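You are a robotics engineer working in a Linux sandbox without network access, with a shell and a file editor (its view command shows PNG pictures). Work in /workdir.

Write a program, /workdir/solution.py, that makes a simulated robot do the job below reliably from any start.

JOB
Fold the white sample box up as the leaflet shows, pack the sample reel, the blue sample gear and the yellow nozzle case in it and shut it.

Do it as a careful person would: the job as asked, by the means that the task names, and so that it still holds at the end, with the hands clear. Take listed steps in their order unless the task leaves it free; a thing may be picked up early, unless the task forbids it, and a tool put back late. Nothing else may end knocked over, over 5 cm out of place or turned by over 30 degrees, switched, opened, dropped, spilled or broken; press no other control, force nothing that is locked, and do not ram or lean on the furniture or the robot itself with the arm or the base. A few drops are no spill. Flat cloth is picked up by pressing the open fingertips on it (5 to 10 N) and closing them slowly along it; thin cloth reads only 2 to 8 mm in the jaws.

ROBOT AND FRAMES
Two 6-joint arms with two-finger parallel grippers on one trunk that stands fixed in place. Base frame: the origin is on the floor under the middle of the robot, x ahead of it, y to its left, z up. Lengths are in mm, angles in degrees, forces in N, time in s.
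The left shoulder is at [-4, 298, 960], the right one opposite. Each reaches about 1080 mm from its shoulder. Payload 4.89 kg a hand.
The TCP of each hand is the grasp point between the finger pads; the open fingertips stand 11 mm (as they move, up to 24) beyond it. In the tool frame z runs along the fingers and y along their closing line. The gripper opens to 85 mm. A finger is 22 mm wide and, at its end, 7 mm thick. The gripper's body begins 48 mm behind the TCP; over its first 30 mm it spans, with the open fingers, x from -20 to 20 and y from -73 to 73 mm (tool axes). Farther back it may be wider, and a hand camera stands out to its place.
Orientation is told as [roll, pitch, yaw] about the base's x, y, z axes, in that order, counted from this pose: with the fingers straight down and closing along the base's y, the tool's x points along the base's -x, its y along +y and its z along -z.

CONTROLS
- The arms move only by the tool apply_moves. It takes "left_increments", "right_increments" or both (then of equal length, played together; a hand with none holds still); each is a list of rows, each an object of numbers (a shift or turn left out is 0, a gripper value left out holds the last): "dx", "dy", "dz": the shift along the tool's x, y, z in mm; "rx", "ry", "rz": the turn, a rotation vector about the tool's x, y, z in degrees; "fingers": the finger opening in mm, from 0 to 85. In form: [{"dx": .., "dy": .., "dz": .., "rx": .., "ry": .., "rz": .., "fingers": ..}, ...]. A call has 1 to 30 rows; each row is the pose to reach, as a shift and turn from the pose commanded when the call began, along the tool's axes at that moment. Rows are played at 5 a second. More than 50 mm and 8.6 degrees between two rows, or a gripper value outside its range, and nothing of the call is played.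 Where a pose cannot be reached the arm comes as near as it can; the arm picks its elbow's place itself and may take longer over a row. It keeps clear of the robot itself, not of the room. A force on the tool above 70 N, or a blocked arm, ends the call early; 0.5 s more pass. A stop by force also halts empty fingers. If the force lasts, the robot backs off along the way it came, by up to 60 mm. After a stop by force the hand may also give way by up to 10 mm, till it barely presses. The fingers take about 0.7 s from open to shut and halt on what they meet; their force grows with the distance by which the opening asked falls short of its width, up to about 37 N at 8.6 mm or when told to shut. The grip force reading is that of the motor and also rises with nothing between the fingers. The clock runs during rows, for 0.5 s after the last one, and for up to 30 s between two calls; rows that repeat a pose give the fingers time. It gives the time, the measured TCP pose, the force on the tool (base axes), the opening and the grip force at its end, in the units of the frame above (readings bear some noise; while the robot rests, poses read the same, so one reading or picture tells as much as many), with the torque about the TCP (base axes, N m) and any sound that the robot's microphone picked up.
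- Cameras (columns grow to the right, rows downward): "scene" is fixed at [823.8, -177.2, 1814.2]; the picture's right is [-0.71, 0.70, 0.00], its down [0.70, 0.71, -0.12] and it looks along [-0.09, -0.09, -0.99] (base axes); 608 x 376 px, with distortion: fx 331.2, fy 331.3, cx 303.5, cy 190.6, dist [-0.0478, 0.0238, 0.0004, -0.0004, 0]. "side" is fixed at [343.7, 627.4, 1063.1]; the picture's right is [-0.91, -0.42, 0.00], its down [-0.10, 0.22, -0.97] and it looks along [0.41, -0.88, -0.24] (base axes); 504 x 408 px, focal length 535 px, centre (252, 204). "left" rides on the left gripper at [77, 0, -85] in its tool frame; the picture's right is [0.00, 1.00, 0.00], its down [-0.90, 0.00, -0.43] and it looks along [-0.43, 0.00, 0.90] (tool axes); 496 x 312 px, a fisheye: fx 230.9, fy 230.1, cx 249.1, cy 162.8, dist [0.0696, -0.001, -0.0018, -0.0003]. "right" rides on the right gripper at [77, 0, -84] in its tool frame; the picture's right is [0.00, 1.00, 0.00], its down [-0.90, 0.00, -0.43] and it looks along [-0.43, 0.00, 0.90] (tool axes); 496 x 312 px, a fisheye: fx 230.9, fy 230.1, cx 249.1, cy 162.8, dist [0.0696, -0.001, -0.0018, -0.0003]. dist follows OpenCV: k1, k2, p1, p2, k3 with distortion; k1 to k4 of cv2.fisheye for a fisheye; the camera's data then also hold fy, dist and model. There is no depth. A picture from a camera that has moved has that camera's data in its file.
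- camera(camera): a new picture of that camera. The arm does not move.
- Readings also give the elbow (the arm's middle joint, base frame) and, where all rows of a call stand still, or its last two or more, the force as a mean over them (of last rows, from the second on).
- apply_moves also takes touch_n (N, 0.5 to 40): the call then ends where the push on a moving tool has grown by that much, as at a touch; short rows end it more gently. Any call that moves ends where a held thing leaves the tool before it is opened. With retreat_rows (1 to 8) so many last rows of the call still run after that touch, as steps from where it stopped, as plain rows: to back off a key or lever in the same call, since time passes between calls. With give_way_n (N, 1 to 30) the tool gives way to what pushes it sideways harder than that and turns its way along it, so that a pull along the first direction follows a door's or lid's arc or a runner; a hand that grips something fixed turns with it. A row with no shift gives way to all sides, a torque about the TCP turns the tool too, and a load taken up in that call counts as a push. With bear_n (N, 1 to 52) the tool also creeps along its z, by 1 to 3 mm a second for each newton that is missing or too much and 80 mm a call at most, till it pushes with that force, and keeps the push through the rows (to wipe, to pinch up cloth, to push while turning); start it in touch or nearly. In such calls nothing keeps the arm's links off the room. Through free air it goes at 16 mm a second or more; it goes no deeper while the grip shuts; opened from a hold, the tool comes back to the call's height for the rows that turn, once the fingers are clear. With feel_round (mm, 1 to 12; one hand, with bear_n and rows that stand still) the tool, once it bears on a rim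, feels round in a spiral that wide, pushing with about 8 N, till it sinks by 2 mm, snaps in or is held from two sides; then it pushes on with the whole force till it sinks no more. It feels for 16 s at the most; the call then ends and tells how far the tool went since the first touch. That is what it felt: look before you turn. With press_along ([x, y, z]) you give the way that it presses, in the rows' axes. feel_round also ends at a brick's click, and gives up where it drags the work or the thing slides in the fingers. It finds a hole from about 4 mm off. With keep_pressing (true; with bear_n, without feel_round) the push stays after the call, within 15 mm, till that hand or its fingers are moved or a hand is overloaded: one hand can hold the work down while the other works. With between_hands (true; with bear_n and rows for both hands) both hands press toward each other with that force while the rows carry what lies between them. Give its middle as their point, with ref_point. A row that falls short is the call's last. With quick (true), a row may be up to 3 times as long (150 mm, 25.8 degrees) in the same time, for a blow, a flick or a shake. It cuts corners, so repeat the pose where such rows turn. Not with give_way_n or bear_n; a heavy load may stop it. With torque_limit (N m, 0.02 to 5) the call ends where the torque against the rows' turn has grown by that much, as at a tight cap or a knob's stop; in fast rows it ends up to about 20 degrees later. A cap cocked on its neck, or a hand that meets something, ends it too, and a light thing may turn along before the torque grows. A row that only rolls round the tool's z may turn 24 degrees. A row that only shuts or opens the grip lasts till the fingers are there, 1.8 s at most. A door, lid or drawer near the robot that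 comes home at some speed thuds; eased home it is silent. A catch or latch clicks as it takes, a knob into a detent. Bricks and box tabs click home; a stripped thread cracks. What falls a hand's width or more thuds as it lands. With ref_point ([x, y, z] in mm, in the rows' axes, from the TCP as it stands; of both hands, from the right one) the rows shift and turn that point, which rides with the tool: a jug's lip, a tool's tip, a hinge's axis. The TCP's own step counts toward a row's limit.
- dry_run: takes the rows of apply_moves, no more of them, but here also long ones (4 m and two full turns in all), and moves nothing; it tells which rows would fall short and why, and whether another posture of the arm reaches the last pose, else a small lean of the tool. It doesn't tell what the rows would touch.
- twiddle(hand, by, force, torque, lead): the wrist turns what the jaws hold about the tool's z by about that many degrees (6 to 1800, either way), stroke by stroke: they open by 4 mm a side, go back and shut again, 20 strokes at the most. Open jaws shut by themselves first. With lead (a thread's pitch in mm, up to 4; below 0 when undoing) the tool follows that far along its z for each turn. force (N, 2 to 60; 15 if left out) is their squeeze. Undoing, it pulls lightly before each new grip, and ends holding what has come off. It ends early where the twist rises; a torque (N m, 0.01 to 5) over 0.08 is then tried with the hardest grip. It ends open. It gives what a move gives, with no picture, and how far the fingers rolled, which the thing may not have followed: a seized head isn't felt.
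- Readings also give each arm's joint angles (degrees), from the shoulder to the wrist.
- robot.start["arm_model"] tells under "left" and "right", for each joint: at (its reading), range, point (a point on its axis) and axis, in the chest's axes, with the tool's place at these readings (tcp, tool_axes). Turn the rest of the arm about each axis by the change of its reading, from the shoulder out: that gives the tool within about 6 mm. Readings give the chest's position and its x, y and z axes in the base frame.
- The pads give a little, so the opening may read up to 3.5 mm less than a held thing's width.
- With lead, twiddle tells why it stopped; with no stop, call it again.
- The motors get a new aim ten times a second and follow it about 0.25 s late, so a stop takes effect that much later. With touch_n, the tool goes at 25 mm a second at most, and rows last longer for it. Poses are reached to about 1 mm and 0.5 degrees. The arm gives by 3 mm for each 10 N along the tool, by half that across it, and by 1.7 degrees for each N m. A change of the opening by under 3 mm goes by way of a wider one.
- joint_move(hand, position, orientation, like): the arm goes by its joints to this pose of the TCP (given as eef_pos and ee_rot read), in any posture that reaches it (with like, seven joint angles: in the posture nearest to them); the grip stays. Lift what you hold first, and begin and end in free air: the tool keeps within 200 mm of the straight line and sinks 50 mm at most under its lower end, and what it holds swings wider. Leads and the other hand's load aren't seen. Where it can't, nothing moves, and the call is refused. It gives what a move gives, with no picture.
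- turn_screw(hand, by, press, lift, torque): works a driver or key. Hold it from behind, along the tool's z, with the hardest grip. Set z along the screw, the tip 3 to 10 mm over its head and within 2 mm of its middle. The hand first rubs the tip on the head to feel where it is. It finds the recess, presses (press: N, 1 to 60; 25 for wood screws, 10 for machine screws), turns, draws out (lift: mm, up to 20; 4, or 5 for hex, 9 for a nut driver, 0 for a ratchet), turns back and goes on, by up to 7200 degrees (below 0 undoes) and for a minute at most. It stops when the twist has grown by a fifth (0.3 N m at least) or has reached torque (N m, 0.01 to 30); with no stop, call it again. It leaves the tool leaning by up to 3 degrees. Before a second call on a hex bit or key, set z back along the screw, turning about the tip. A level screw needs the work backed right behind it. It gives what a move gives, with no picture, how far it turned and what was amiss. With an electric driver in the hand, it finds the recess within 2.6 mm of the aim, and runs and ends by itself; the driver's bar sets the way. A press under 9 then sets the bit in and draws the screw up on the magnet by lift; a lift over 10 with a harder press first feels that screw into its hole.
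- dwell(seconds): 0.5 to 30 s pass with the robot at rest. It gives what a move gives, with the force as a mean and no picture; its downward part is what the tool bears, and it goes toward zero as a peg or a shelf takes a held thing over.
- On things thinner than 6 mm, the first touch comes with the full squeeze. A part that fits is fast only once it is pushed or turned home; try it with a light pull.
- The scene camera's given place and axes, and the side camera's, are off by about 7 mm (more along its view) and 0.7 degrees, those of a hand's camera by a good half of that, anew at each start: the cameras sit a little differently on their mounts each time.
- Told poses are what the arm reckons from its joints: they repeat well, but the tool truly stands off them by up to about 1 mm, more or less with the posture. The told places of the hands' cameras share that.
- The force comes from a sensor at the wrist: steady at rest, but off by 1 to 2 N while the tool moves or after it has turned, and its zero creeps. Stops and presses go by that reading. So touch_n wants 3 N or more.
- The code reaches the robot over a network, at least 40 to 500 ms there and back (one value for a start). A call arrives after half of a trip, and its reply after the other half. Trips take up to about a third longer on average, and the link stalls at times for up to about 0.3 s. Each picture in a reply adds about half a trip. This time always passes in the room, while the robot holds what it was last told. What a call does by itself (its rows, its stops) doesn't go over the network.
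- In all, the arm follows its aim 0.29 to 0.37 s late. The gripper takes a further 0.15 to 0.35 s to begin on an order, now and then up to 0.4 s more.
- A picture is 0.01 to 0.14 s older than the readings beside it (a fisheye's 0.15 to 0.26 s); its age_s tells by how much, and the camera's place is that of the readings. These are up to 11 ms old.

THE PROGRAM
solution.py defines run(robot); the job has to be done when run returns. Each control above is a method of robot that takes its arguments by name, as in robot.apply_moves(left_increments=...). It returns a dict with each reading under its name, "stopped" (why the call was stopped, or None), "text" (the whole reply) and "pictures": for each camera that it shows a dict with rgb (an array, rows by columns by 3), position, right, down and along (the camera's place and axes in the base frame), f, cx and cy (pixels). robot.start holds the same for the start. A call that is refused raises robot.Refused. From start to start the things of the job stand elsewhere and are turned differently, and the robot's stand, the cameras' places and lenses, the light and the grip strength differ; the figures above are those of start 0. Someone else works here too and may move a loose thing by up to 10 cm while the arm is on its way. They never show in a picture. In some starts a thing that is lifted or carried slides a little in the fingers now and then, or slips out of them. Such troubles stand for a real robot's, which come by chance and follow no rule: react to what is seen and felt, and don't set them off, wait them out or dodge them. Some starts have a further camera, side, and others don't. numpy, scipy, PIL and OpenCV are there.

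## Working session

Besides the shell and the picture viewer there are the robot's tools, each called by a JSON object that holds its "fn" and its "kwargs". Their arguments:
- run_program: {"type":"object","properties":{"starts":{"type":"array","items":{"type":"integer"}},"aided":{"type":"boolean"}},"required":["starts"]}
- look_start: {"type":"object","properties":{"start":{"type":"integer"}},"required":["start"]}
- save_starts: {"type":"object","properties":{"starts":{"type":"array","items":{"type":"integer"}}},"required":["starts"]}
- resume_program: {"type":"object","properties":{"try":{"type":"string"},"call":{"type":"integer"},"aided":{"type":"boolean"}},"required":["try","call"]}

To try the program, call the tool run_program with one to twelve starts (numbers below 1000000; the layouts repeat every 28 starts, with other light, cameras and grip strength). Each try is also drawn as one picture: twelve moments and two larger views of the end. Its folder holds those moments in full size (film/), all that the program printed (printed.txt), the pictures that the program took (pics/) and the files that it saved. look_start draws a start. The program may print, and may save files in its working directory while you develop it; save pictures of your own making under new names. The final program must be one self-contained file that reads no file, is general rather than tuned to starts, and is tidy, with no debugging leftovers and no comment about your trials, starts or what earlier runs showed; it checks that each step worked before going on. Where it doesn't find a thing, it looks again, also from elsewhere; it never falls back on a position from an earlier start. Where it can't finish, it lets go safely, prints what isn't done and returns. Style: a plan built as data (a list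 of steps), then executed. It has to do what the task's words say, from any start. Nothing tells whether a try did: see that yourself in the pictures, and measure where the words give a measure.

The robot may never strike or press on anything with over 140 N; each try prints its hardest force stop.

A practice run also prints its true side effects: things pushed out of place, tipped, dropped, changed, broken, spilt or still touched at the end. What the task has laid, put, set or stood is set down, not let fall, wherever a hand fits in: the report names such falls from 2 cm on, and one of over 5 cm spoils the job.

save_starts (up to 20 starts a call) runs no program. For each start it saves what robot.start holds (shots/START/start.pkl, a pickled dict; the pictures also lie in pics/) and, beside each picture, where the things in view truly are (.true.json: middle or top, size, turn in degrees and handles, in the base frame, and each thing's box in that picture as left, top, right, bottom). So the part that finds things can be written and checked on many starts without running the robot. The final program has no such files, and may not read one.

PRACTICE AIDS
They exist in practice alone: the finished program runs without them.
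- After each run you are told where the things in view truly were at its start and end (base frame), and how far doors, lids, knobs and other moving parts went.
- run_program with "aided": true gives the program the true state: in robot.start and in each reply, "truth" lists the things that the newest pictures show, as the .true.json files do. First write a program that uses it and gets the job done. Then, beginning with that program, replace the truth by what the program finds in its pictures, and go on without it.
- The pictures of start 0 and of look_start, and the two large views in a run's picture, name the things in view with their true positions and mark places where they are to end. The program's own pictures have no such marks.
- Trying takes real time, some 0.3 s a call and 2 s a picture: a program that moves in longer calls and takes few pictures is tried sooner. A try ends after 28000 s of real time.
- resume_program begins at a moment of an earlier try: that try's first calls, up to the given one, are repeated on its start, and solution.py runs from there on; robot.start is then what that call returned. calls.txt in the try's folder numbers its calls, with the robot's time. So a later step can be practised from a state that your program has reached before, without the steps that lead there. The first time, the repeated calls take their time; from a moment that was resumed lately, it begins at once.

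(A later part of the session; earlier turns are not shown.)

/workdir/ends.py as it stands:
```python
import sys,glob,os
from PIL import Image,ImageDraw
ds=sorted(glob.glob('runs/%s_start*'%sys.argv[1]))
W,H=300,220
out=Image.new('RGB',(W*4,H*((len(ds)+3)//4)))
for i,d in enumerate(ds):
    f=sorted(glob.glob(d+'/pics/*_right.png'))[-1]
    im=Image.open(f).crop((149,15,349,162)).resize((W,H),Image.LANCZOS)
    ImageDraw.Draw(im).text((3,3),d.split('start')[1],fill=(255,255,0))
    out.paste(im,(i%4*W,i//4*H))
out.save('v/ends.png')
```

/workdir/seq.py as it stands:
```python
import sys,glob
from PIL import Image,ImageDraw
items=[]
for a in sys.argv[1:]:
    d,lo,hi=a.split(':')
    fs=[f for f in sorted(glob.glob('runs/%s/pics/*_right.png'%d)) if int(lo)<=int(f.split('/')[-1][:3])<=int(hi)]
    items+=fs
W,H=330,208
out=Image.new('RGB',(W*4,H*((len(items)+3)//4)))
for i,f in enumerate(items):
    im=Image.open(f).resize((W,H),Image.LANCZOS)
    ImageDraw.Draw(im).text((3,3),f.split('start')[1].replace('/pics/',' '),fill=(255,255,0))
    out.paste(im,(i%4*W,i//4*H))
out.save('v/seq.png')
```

View /workdir/v/ends.png

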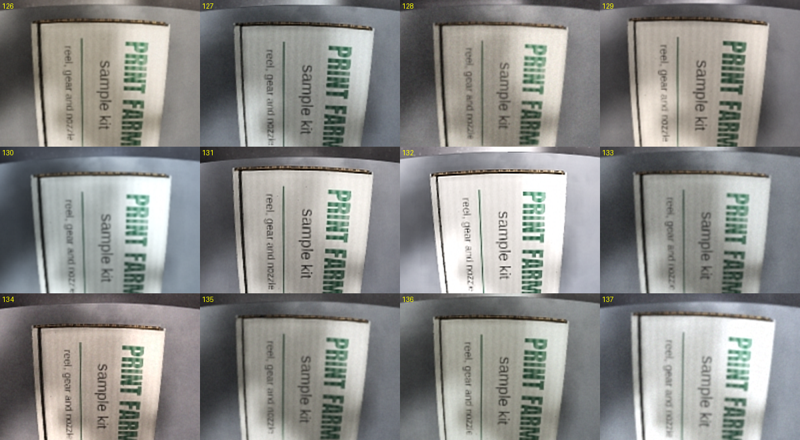

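View /workdir/v/seq.png

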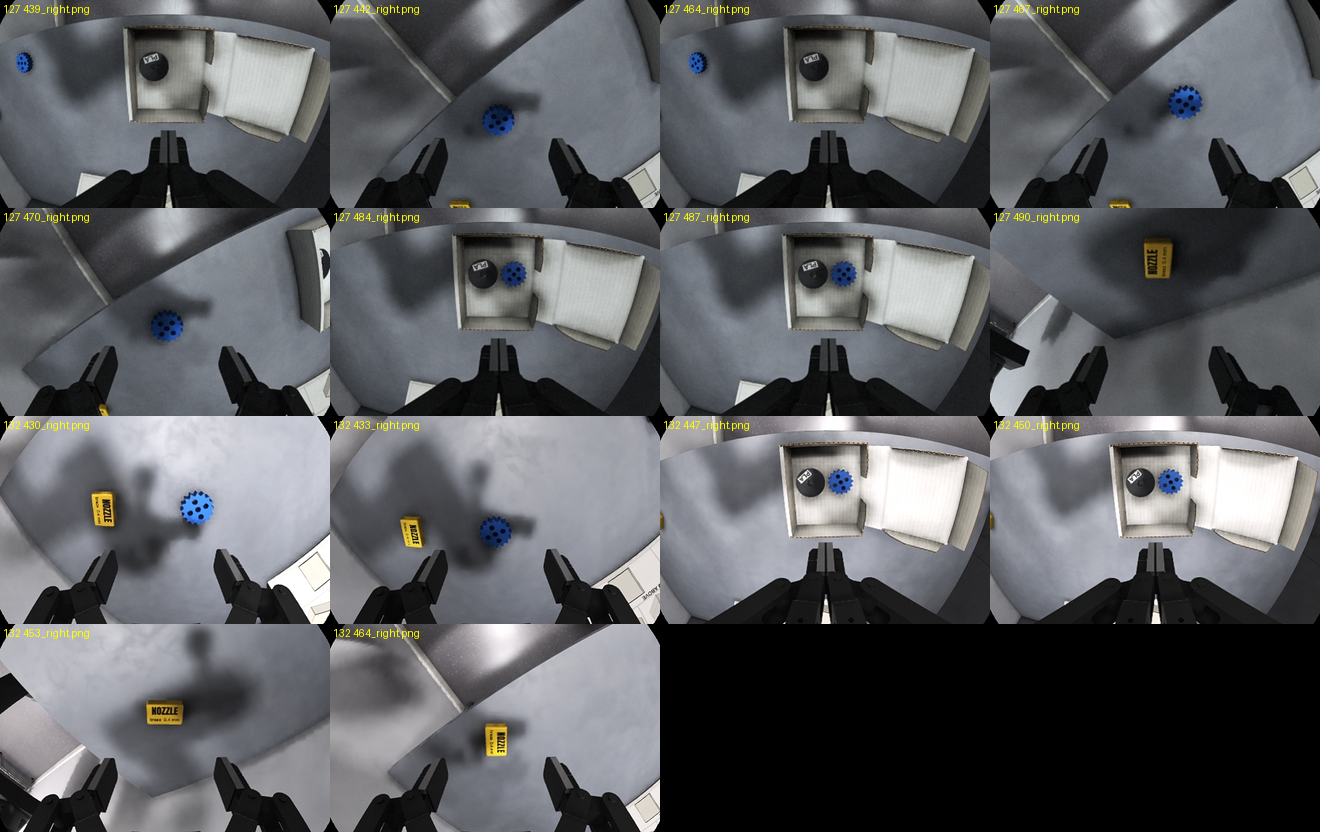

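{"fn": "run_program", "kwargs": {"starts": [138,139,142,143]}}

```text
start 138: the program ran to its end; ended at 943 s after 457 calls; force stops 0; side effects: none; picture: runs/058_start138/film.png
truly, at the start (base frame, mm): white sample box middle [727.0, 52.0, 741.0], turned 16.0 degrees; sample reel middle [822.0, -246.0, 749.0], turned 12.0 degrees; white sample box inside top [727.0, 53.0, 742.0], turned 16.0 degrees; blue sample gear middle [595.0, -231.0, 748.0], turned 168.0 degrees; yellow nozzle case middle [709.0, -267.0, 748.0], turned -134.0 degrees; white sample box back wall middle [701.0, 145.0, 741.0], turned to -0.0 degrees (shut 90.0, open 0.0); white sample box lid middle [676.0, 234.0, 741.0], turned to 0.0 degrees (shut 90.0, open 0.0); white sample box left back ear middle [598.0, 115.0, 741.0], turned to 0.0 degrees (shut 90.0, open 0.0); white sample box right back ear middle [804.0, 173.0, 741.0], turned to 0.0 degrees (shut 90.0, open 0.0); white sample box left lid wing middle [581.0, 210.0, 741.0], turned to 0.0 degrees (shut 90.0, open 0.0); white sample box right lid wing middle [769.0, 264.0, 741.0], turned to 0.0 degrees (shut 90.0, open 0.0); white sample box lid flap middle [652.0, 319.0, 741.0], turned to 0.0 degrees (shut 90.0, open 0.0); white sample box left side middle [624.0, 23.0, 741.0], turned to -0.0 degrees (shut 90.0, open 0.0); white sample box right side middle [831.0, 81.0, 741.0], turned to -0.0 degrees (shut 90.0, open 0.0); white sample box front wall middle [753.0, -41.0, 741.0], turned to -0.0 degrees (shut 90.0, open 0.0); white sample box left front ear middle [650.0, -70.0, 741.0], turned to -0.0 degrees (shut 90.0, open 0.0)
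truly, at the end (base frame, mm): white sample box middle [556.0, 72.0, 741.0], turned -1.0 degrees; sample reel middle [542.0, 46.0, 751.0], turned -68.0 degrees; white sample box inside top [556.0, 73.0, 742.0], turned -1.0 degrees; blue sample gear middle [545.0, 102.0, 750.0], turned -18.0 degrees; yellow nozzle case middle [598.0, 74.0, 750.0], turned 179.0 degrees; white sample box wall top middle [554.0, 4.0, 794.0], turned to 87.1 degrees (shut 90.0, open 0.0); white sample box front wall middle [554.0, 2.0, 768.0], turned to 89.5 degrees (shut 90.0, open 0.0); white sample box inner wall middle [554.0, 7.0, 768.0], turned to 92.1 degrees (shut 90.0, open 0.0); white sample box lid flap middle [554.0, 11.0, 770.0], turned to 87.1 degrees (shut 90.0, open 0.0); white sample box right front ear middle [606.0, 3.0, 768.0], turned to 89.6 degrees (shut 90.0, open 0.0); white sample box left front ear middle [502.0, 6.0, 767.0], turned to 89.6 degrees (shut 90.0, open 0.0); white sample box lid middle [556.0, 78.0, 793.0], turned to 92.8 degrees (shut 90.0, open 0.0); white sample box right lid wing middle [631.0, 72.0, 773.0], turned to 95.4 degrees (shut 90.0, open 0.0); white sample box left lid wing middle [480.0, 76.0, 773.0], turned to 95.3 degrees (shut 90.0, open 0.0); white sample box right side middle [637.0, 70.0, 768.0], turned to 89.5 degrees (shut 90.0, open 0.0); white sample box left side middle [475.0, 74.0, 768.0], turned to 89.7 degrees (shut 90.0, open 0.0)
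truly, parts that move: white sample box back wall turns from 90 (shut) to 0 (open) degrees: -0 at the start, -2.7 to 90.5 on the way, 87.8 at the end; white sample box lid turns from 90 (shut) to 0 (open) degrees: 0 at the start, -1.1 to 92.8 on the way, 92.8 at the end; white sample box left back ear turns from 90 (shut) to 0 (open) degrees: 0 at the start, -27.7 to 169 on the way, 89.5 at the end; white sample box right back ear turns from 90 (shut) to 0 (open) degrees: 0 at the start, -27.9 to 167.1 on the way, 89.5 at the end; white sample box left lid wing turns from 90 (shut) to 0 (open) degrees: 0 at the start, 0 to 160.1 on the way, 95.3 at the end; white sample box right lid wing turns from 90 (shut) to 0 (open) degrees: 0 at the start, 0 to 159.9 on the way, 95.4 at the end; white sample box lid flap turns from 90 (shut) to 0 (open) degrees: 0 at the start, 0 to 109.9 on the way, 87.1 at the end; white sample box left side turns from 90 (shut) to 0 (open) degrees: -0 at the start, -0 to 149.4 on the way, 89.7 at the end
Could not pack the gear: stopped in row 14 (right hand): the held thing left the tool; the commanded pose is now the measured one
The box is folded, packed and shut.

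start 139: the program ran to its end; ended at 951 s after 451 calls; force stops 0; side effects: none; picture: runs/058_start139/film.png
truly, at the start (base frame, mm): white sample box middle [725.0, -83.0, 741.0], turned 4.0 degrees; sample reel middle [993.0, -263.0, 749.0], turned 63.0 degrees; white sample box inside top [725.0, -82.0, 742.0], turned 4.0 degrees; blue sample gear middle [847.0, -302.0, 748.0], turned 148.0 degrees; yellow nozzle case middle [621.0, -404.0, 748.0], turned 83.0 degrees; white sample box left front ear middle [626.0, -187.0, 741.0], turned to -0.0 degrees (shut 90.0, open 0.0); white sample box left lid wing middle [613.0, 101.0, 741.0], turned to 0.0 degrees (shut 90.0, open 0.0); white sample box left back ear middle [611.0, 4.0, 741.0], turned to 0.0 degrees (shut 90.0, open 0.0); white sample box inner wall middle [737.0, -236.0, 741.0], turned to -0.0 degrees (shut 90.0, open 0.0); white sample box wall top middle [735.0, -208.0, 741.0], turned to -0.0 degrees (shut 90.0, open 0.0); white sample box lid middle [711.0, 105.0, 741.0], turned to 0.0 degrees (shut 90.0, open 0.0); white sample box lid flap middle [704.0, 193.0, 741.0], turned to 0.0 degrees (shut 90.0, open 0.0); white sample box front wall middle [732.0, -179.0, 741.0], turned to -0.0 degrees (shut 90.0, open 0.0); white sample box left side middle [618.0, -91.0, 741.0], turned to -0.0 degrees (shut 90.0, open 0.0); white sample box back wall middle [718.0, 13.0, 741.0], turned to -0.0 degrees (shut 90.0, open 0.0); white sample box right lid wing middle [808.0, 116.0, 741.0], turned to 0.0 degrees (shut 90.0, open 0.0)
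truly, at the end (base frame, mm): white sample box middle [665.0, 71.0, 741.0], turned 0.0 degrees; sample reel middle [655.0, 44.0, 751.0], turned 3.0 degrees; white sample box inside top [665.0, 72.0, 742.0], turned 0.0 degrees; blue sample gear middle [655.0, 99.0, 750.0], turned -93.0 degrees; yellow nozzle case middle [708.0, 73.0, 750.0], turned 180.0 degrees; white sample box wall top middle [665.0, 3.0, 794.0], turned to 86.0 degrees (shut 90.0, open 0.0); white sample box front wall middle [666.0, 1.0, 768.0], turned to 89.5 degrees (shut 90.0, open 0.0); white sample box inner wall middle [665.0, 6.0, 768.0], turned to 93.2 degrees (shut 90.0, open 0.0); white sample box lid flap middle [665.0, 9.0, 771.0], turned to 87.3 degrees (shut 90.0, open 0.0); white sample box left front ear middle [614.0, 3.0, 767.0], turned to 89.6 degrees (shut 90.0, open 0.0); white sample box right front ear middle [717.0, 3.0, 767.0], turned to 89.6 degrees (shut 90.0, open 0.0); white sample box lid middle [665.0, 76.0, 794.0], turned to 92.6 degrees (shut 90.0, open 0.0); white sample box left lid wing middle [590.0, 73.0, 773.0], turned to 95.4 degrees (shut 90.0, open 0.0); white sample box left side middle [584.0, 70.0, 768.0], turned to 90.0 degrees (shut 90.0, open 0.0); white sample box right lid wing middle [741.0, 73.0, 773.0], turned to 96.1 degrees (shut 90.0, open 0.0); white sample box right side middle [746.0, 71.0, 768.0], turned to 89.9 degrees (shut 90.0, open 0.0)
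truly, parts that move: white sample box left front ear turns from 90 (shut) to 0 (open) degrees: -0 at the start, -33.6 to 164.1 on the way, 89.6 at the end; white sample box left lid wing turns from 90 (shut) to 0 (open) degrees: 0 at the start, 0 to 159.9 on the way, 95.4 at the end; white sample box left back ear turns from 90 (shut) to 0 (open) degrees: 0 at the start, -33.5 to 171 on the way, 89.5 at the end; white sample box inner wall turns from 90 (shut) to 0 (open) degrees: -0 at the start, -0 to 141.1 on the way, 93.2 at the end; white sample box wall top turns from 90 (shut) to 0 (open) degrees: -0 at the start, -0 to 88.5 on the way, 86 at the end; white sample box lid turns from 90 (shut) to 0 (open) degrees: 0 at the start, -1 to 92.6 on the way, 92.6 at the end; white sample box lid flap turns from 90 (shut) to 0 (open) degrees: 0 at the start, 0 to 109.4 on the way, 87.3 at the end; white sample box front wall turns from 90 (shut) to 0 (open) degrees: -0 at the start, -0.2 to 90.5 on the way, 89.5 at the end
The box is folded, packed and shut.

start 142: the program ran to its end; ended at 898 s after 449 calls; force stops 0; side effects: none; picture: runs/058_start142/film.png
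truly, at the start (base frame, mm): white sample box middle [767.0, -145.0, 741.0], turned 14.0 degrees; sample reel middle [628.0, -406.0, 749.0], turned 54.0 degrees; white sample box inside top [767.0, -144.0, 742.0], turned 14.0 degrees; blue sample gear middle [758.0, -446.0, 748.0], turned 117.0 degrees; yellow nozzle case middle [930.0, -309.0, 748.0], turned 179.0 degrees; white sample box left lid wing middle [625.0, 17.0, 741.0], turned to 0.0 degrees (shut 90.0, open 0.0); white sample box lid flap middle [699.0, 123.0, 741.0], turned to 0.0 degrees (shut 90.0, open 0.0); white sample box lid middle [721.0, 38.0, 741.0], turned to 0.0 degrees (shut 90.0, open 0.0); white sample box left back ear middle [640.0, -79.0, 741.0], turned to 0.0 degrees (shut 90.0, open 0.0); white sample box back wall middle [744.0, -52.0, 741.0], turned to -0.0 degrees (shut 90.0, open 0.0); white sample box right lid wing middle [815.0, 65.0, 741.0], turned to 0.0 degrees (shut 90.0, open 0.0); white sample box left front ear middle [687.0, -265.0, 741.0], turned to -0.0 degrees (shut 90.0, open 0.0); white sample box right back ear middle [848.0, -26.0, 741.0], turned to 0.0 degrees (shut 90.0, open 0.0); white sample box left side middle [663.0, -172.0, 741.0], turned to -0.0 degrees (shut 90.0, open 0.0); white sample box inner wall middle [805.0, -294.0, 741.0], turned to -0.0 degrees (shut 90.0, open 0.0); white sample box wall top middle [798.0, -267.0, 741.0], turned to -0.0 degrees (shut 90.0, open 0.0)
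truly, at the end (base frame, mm): white sample box middle [665.0, 74.0, 741.0], turned -1.0 degrees; sample reel middle [653.0, 48.0, 751.0], turned 3.0 degrees; white sample box inside top [665.0, 75.0, 742.0], turned -1.0 degrees; blue sample gear middle [653.0, 102.0, 750.0], turned -104.0 degrees; yellow nozzle case middle [707.0, 77.0, 750.0], turned 180.0 degrees; white sample box wall top middle [664.0, 7.0, 794.0], turned to 86.2 degrees (shut 90.0, open 0.0); white sample box front wall middle [664.0, 4.0, 768.0], turned to 89.5 degrees (shut 90.0, open 0.0); white sample box inner wall middle [664.0, 10.0, 768.0], turned to 93.0 degrees (shut 90.0, open 0.0); white sample box lid flap middle [664.0, 12.0, 770.0], turned to 89.3 degrees (shut 90.0, open 0.0); white sample box left front ear middle [612.0, 8.0, 767.0], turned to 89.6 degrees (shut 90.0, open 0.0); white sample box right front ear middle [716.0, 6.0, 768.0], turned to 89.6 degrees (shut 90.0, open 0.0); white sample box lid middle [665.0, 78.0, 793.0], turned to 90.8 degrees (shut 90.0, open 0.0); white sample box left lid wing middle [589.0, 76.0, 773.0], turned to 94.8 degrees (shut 90.0, open 0.0); white sample box right lid wing middle [740.0, 74.0, 773.0], turned to 95.6 degrees (shut 90.0, open 0.0); white sample box left side middle [584.0, 76.0, 768.0], turned to 90.1 degrees (shut 90.0, open 0.0); white sample box right side middle [746.0, 73.0, 768.0], turned to 89.2 degrees (shut 90.0, open 0.0)
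truly, parts that move: white sample box left lid wing turns from 90 (shut) to 0 (open) degrees: 0 at the start, 0 to 158.9 on the way, 94.8 at the end; white sample box lid flap turns from 90 (shut) to 0 (open) degrees: 0 at the start, 0 to 107.2 on the way, 89.3 at the end; white sample box lid turns from 90 (shut) to 0 (open) degrees: 0 at the start, -1.1 to 90.8 on the way, 90.8 at the end; white sample box left back ear turns from 90 (shut) to 0 (open) degrees: 0 at the start, -28.9 to 171.4 on the way, 89.6 at the end; white sample box back wall turns from 90 (shut) to 0 (open) degrees: -0 at the start, -2.6 to 90.5 on the way, 89.7 at the end; white sample box right lid wing turns from 90 (shut) to 0 (open) degrees: 0 at the start, 0 to 160.6 on the way, 95.6 at the end; white sample box left front ear turns from 90 (shut) to 0 (open) degrees: -0 at the start, -29 to 163.8 on the way, 89.6 at the end; white sample box right back ear turns from 90 (shut) to 0 (open) degrees: 0 at the start, -28.6 to 162.8 on the way, 89.6 at the end
The box is folded, packed and shut.

start 143: the program ran to its end; ended at 1015 s after 444 calls; force stops 0; side effects: none; picture: runs/058_start143/film.png
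truly, at the start (base frame, mm): white sample box middle [751.0, -21.0, 741.0], turned 0.0 degrees; sample reel middle [830.0, -321.0, 749.0], turned 108.0 degrees; white sample box inside top [751.0, -20.0, 742.0], turned 0.0 degrees; blue sample gear middle [833.0, -453.0, 748.0], turned -34.0 degrees; yellow nozzle case middle [681.0, -349.0, 748.0], turned 3.0 degrees; white sample box left back ear middle [645.0, 75.0, 741.0], turned to 0.0 degrees (shut 90.0, open 0.0); white sample box left side middle [644.0, -20.0, 741.0], turned to -0.0 degrees (shut 90.0, open 0.0); white sample box left lid wing middle [655.0, 172.0, 741.0], turned to 0.0 degrees (shut 90.0, open 0.0); white sample box back wall middle [752.0, 75.0, 741.0], turned to -0.0 degrees (shut 90.0, open 0.0); white sample box left front ear middle [643.0, -117.0, 741.0], turned to -0.0 degrees (shut 90.0, open 0.0); white sample box lid middle [752.0, 168.0, 741.0], turned to 0.0 degrees (shut 90.0, open 0.0); white sample box lid flap middle [753.0, 256.0, 741.0], turned to 0.0 degrees (shut 90.0, open 0.0); white sample box front wall middle [751.0, -117.0, 741.0], turned to -0.0 degrees (shut 90.0, open 0.0); white sample box wall top middle [750.0, -146.0, 741.0], turned to -0.0 degrees (shut 90.0, open 0.0)
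truly, at the end (base frame, mm): white sample box middle [713.0, 73.0, 741.0], turned -2.0 degrees; sample reel middle [701.0, 46.0, 751.0], turned 46.0 degrees; white sample box inside top [714.0, 74.0, 742.0], turned -2.0 degrees; blue sample gear middle [703.0, 103.0, 750.0], turned 85.0 degrees; yellow nozzle case middle [755.0, 75.0, 750.0], turned -2.0 degrees; white sample box wall top middle [711.0, 5.0, 794.0], turned to 88.0 degrees (shut 90.0, open 0.0); white sample box front wall middle [711.0, 3.0, 768.0], turned to 89.5 degrees (shut 90.0, open 0.0); white sample box inner wall middle [711.0, 8.0, 768.0], turned to 91.2 degrees (shut 90.0, open 0.0); white sample box lid flap middle [712.0, 11.0, 770.0], turned to 89.3 degrees (shut 90.0, open 0.0); white sample box right front ear middle [763.0, 4.0, 768.0], turned to 89.6 degrees (shut 90.0, open 0.0); white sample box left front ear middle [660.0, 7.0, 767.0], turned to 89.6 degrees (shut 90.0, open 0.0); white sample box lid middle [714.0, 77.0, 793.0], turned to 90.9 degrees (shut 90.0, open 0.0); white sample box right lid wing middle [789.0, 71.0, 773.0], turned to 95.9 degrees (shut 90.0, open 0.0); white sample box left lid wing middle [638.0, 76.0, 773.0], turned to 94.4 degrees (shut 90.0, open 0.0); white sample box right side middle [795.0, 70.0, 768.0], turned to 89.2 degrees (shut 90.0, open 0.0); white sample box left side middle [632.0, 75.0, 768.0], turned to 89.8 degrees (shut 90.0, open 0.0)
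truly, parts that move: white sample box left back ear turns from 90 (shut) to 0 (open) degrees: 0 at the start, -27.7 to 171.6 on the way, 89.7 at the end; white sample box left side turns from 90 (shut) to 0 (open) degrees: -0 at the start, -0 to 150 on the way, 89.8 at the end; white sample box left lid wing turns from 90 (shut) to 0 (open) degrees: 0 at the start, 0 to 158.2 on the way, 94.4 at the end; white sample box back wall turns from 90 (shut) to 0 (open) degrees: -0 at the start, -2.6 to 90.5 on the way, 89.9 at the end; white sample box left front ear turns from 90 (shut) to 0 (open) degrees: -0 at the start, -27.7 to 165 on the way, 89.6 at the end; white sample box lid turns from 90 (shut) to 0 (open) degrees: 0 at the start, -1 to 90.9 on the way, 90.9 at the end; white sample box lid flap turns from 90 (shut) to 0 (open) degrees: 0 at the start, 0 to 107.9 on the way, 89.3 at the end; white sample box front wall turns from 90 (shut) to 0 (open) degrees: -0 at the start, -0.2 to 90.5 on the way, 89.5 at the end
The box is folded, packed and shut.
```

```bash
cd /workdir; cmp solution.py runs/058_start143/solution.py && cmp solution.py runs/056_start112/solution.py && echo same; grep -nE "open\(|truth|pickle|imwrite|workdir|TODO|debug|start [0-9]|trial run" solution.py; grep -n "print(" solution.py; python3 ends.py 058; python3 seq.py 058_start138:400:450; python3 -c "
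from PIL import Image
a=Image.open('v/ends.png'); b=Image.open('v/seq.png'); b=b.resize((1200,b.height*1200//b.width))
o=Image.new('RGB',(1200,a.height+b.height)); o.paste(a,(0,0)); o.paste(b,(0,a.height)); o.save('v/both.png')"
```

```text
same
1383:        print(f"Could not {what}: {failure}")
1410:            print("Not done: " + "; ".join(step.what for step in PLAN[number:]))
1412:    print("The box is folded, packed and shut.")
```

View /workdir/v/both.png

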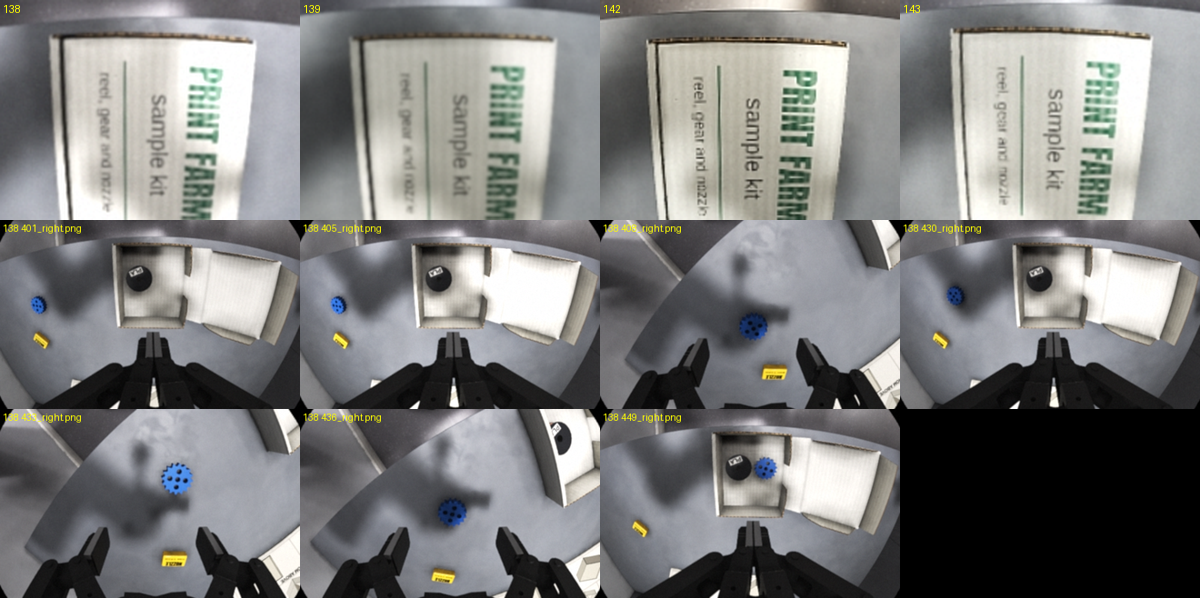

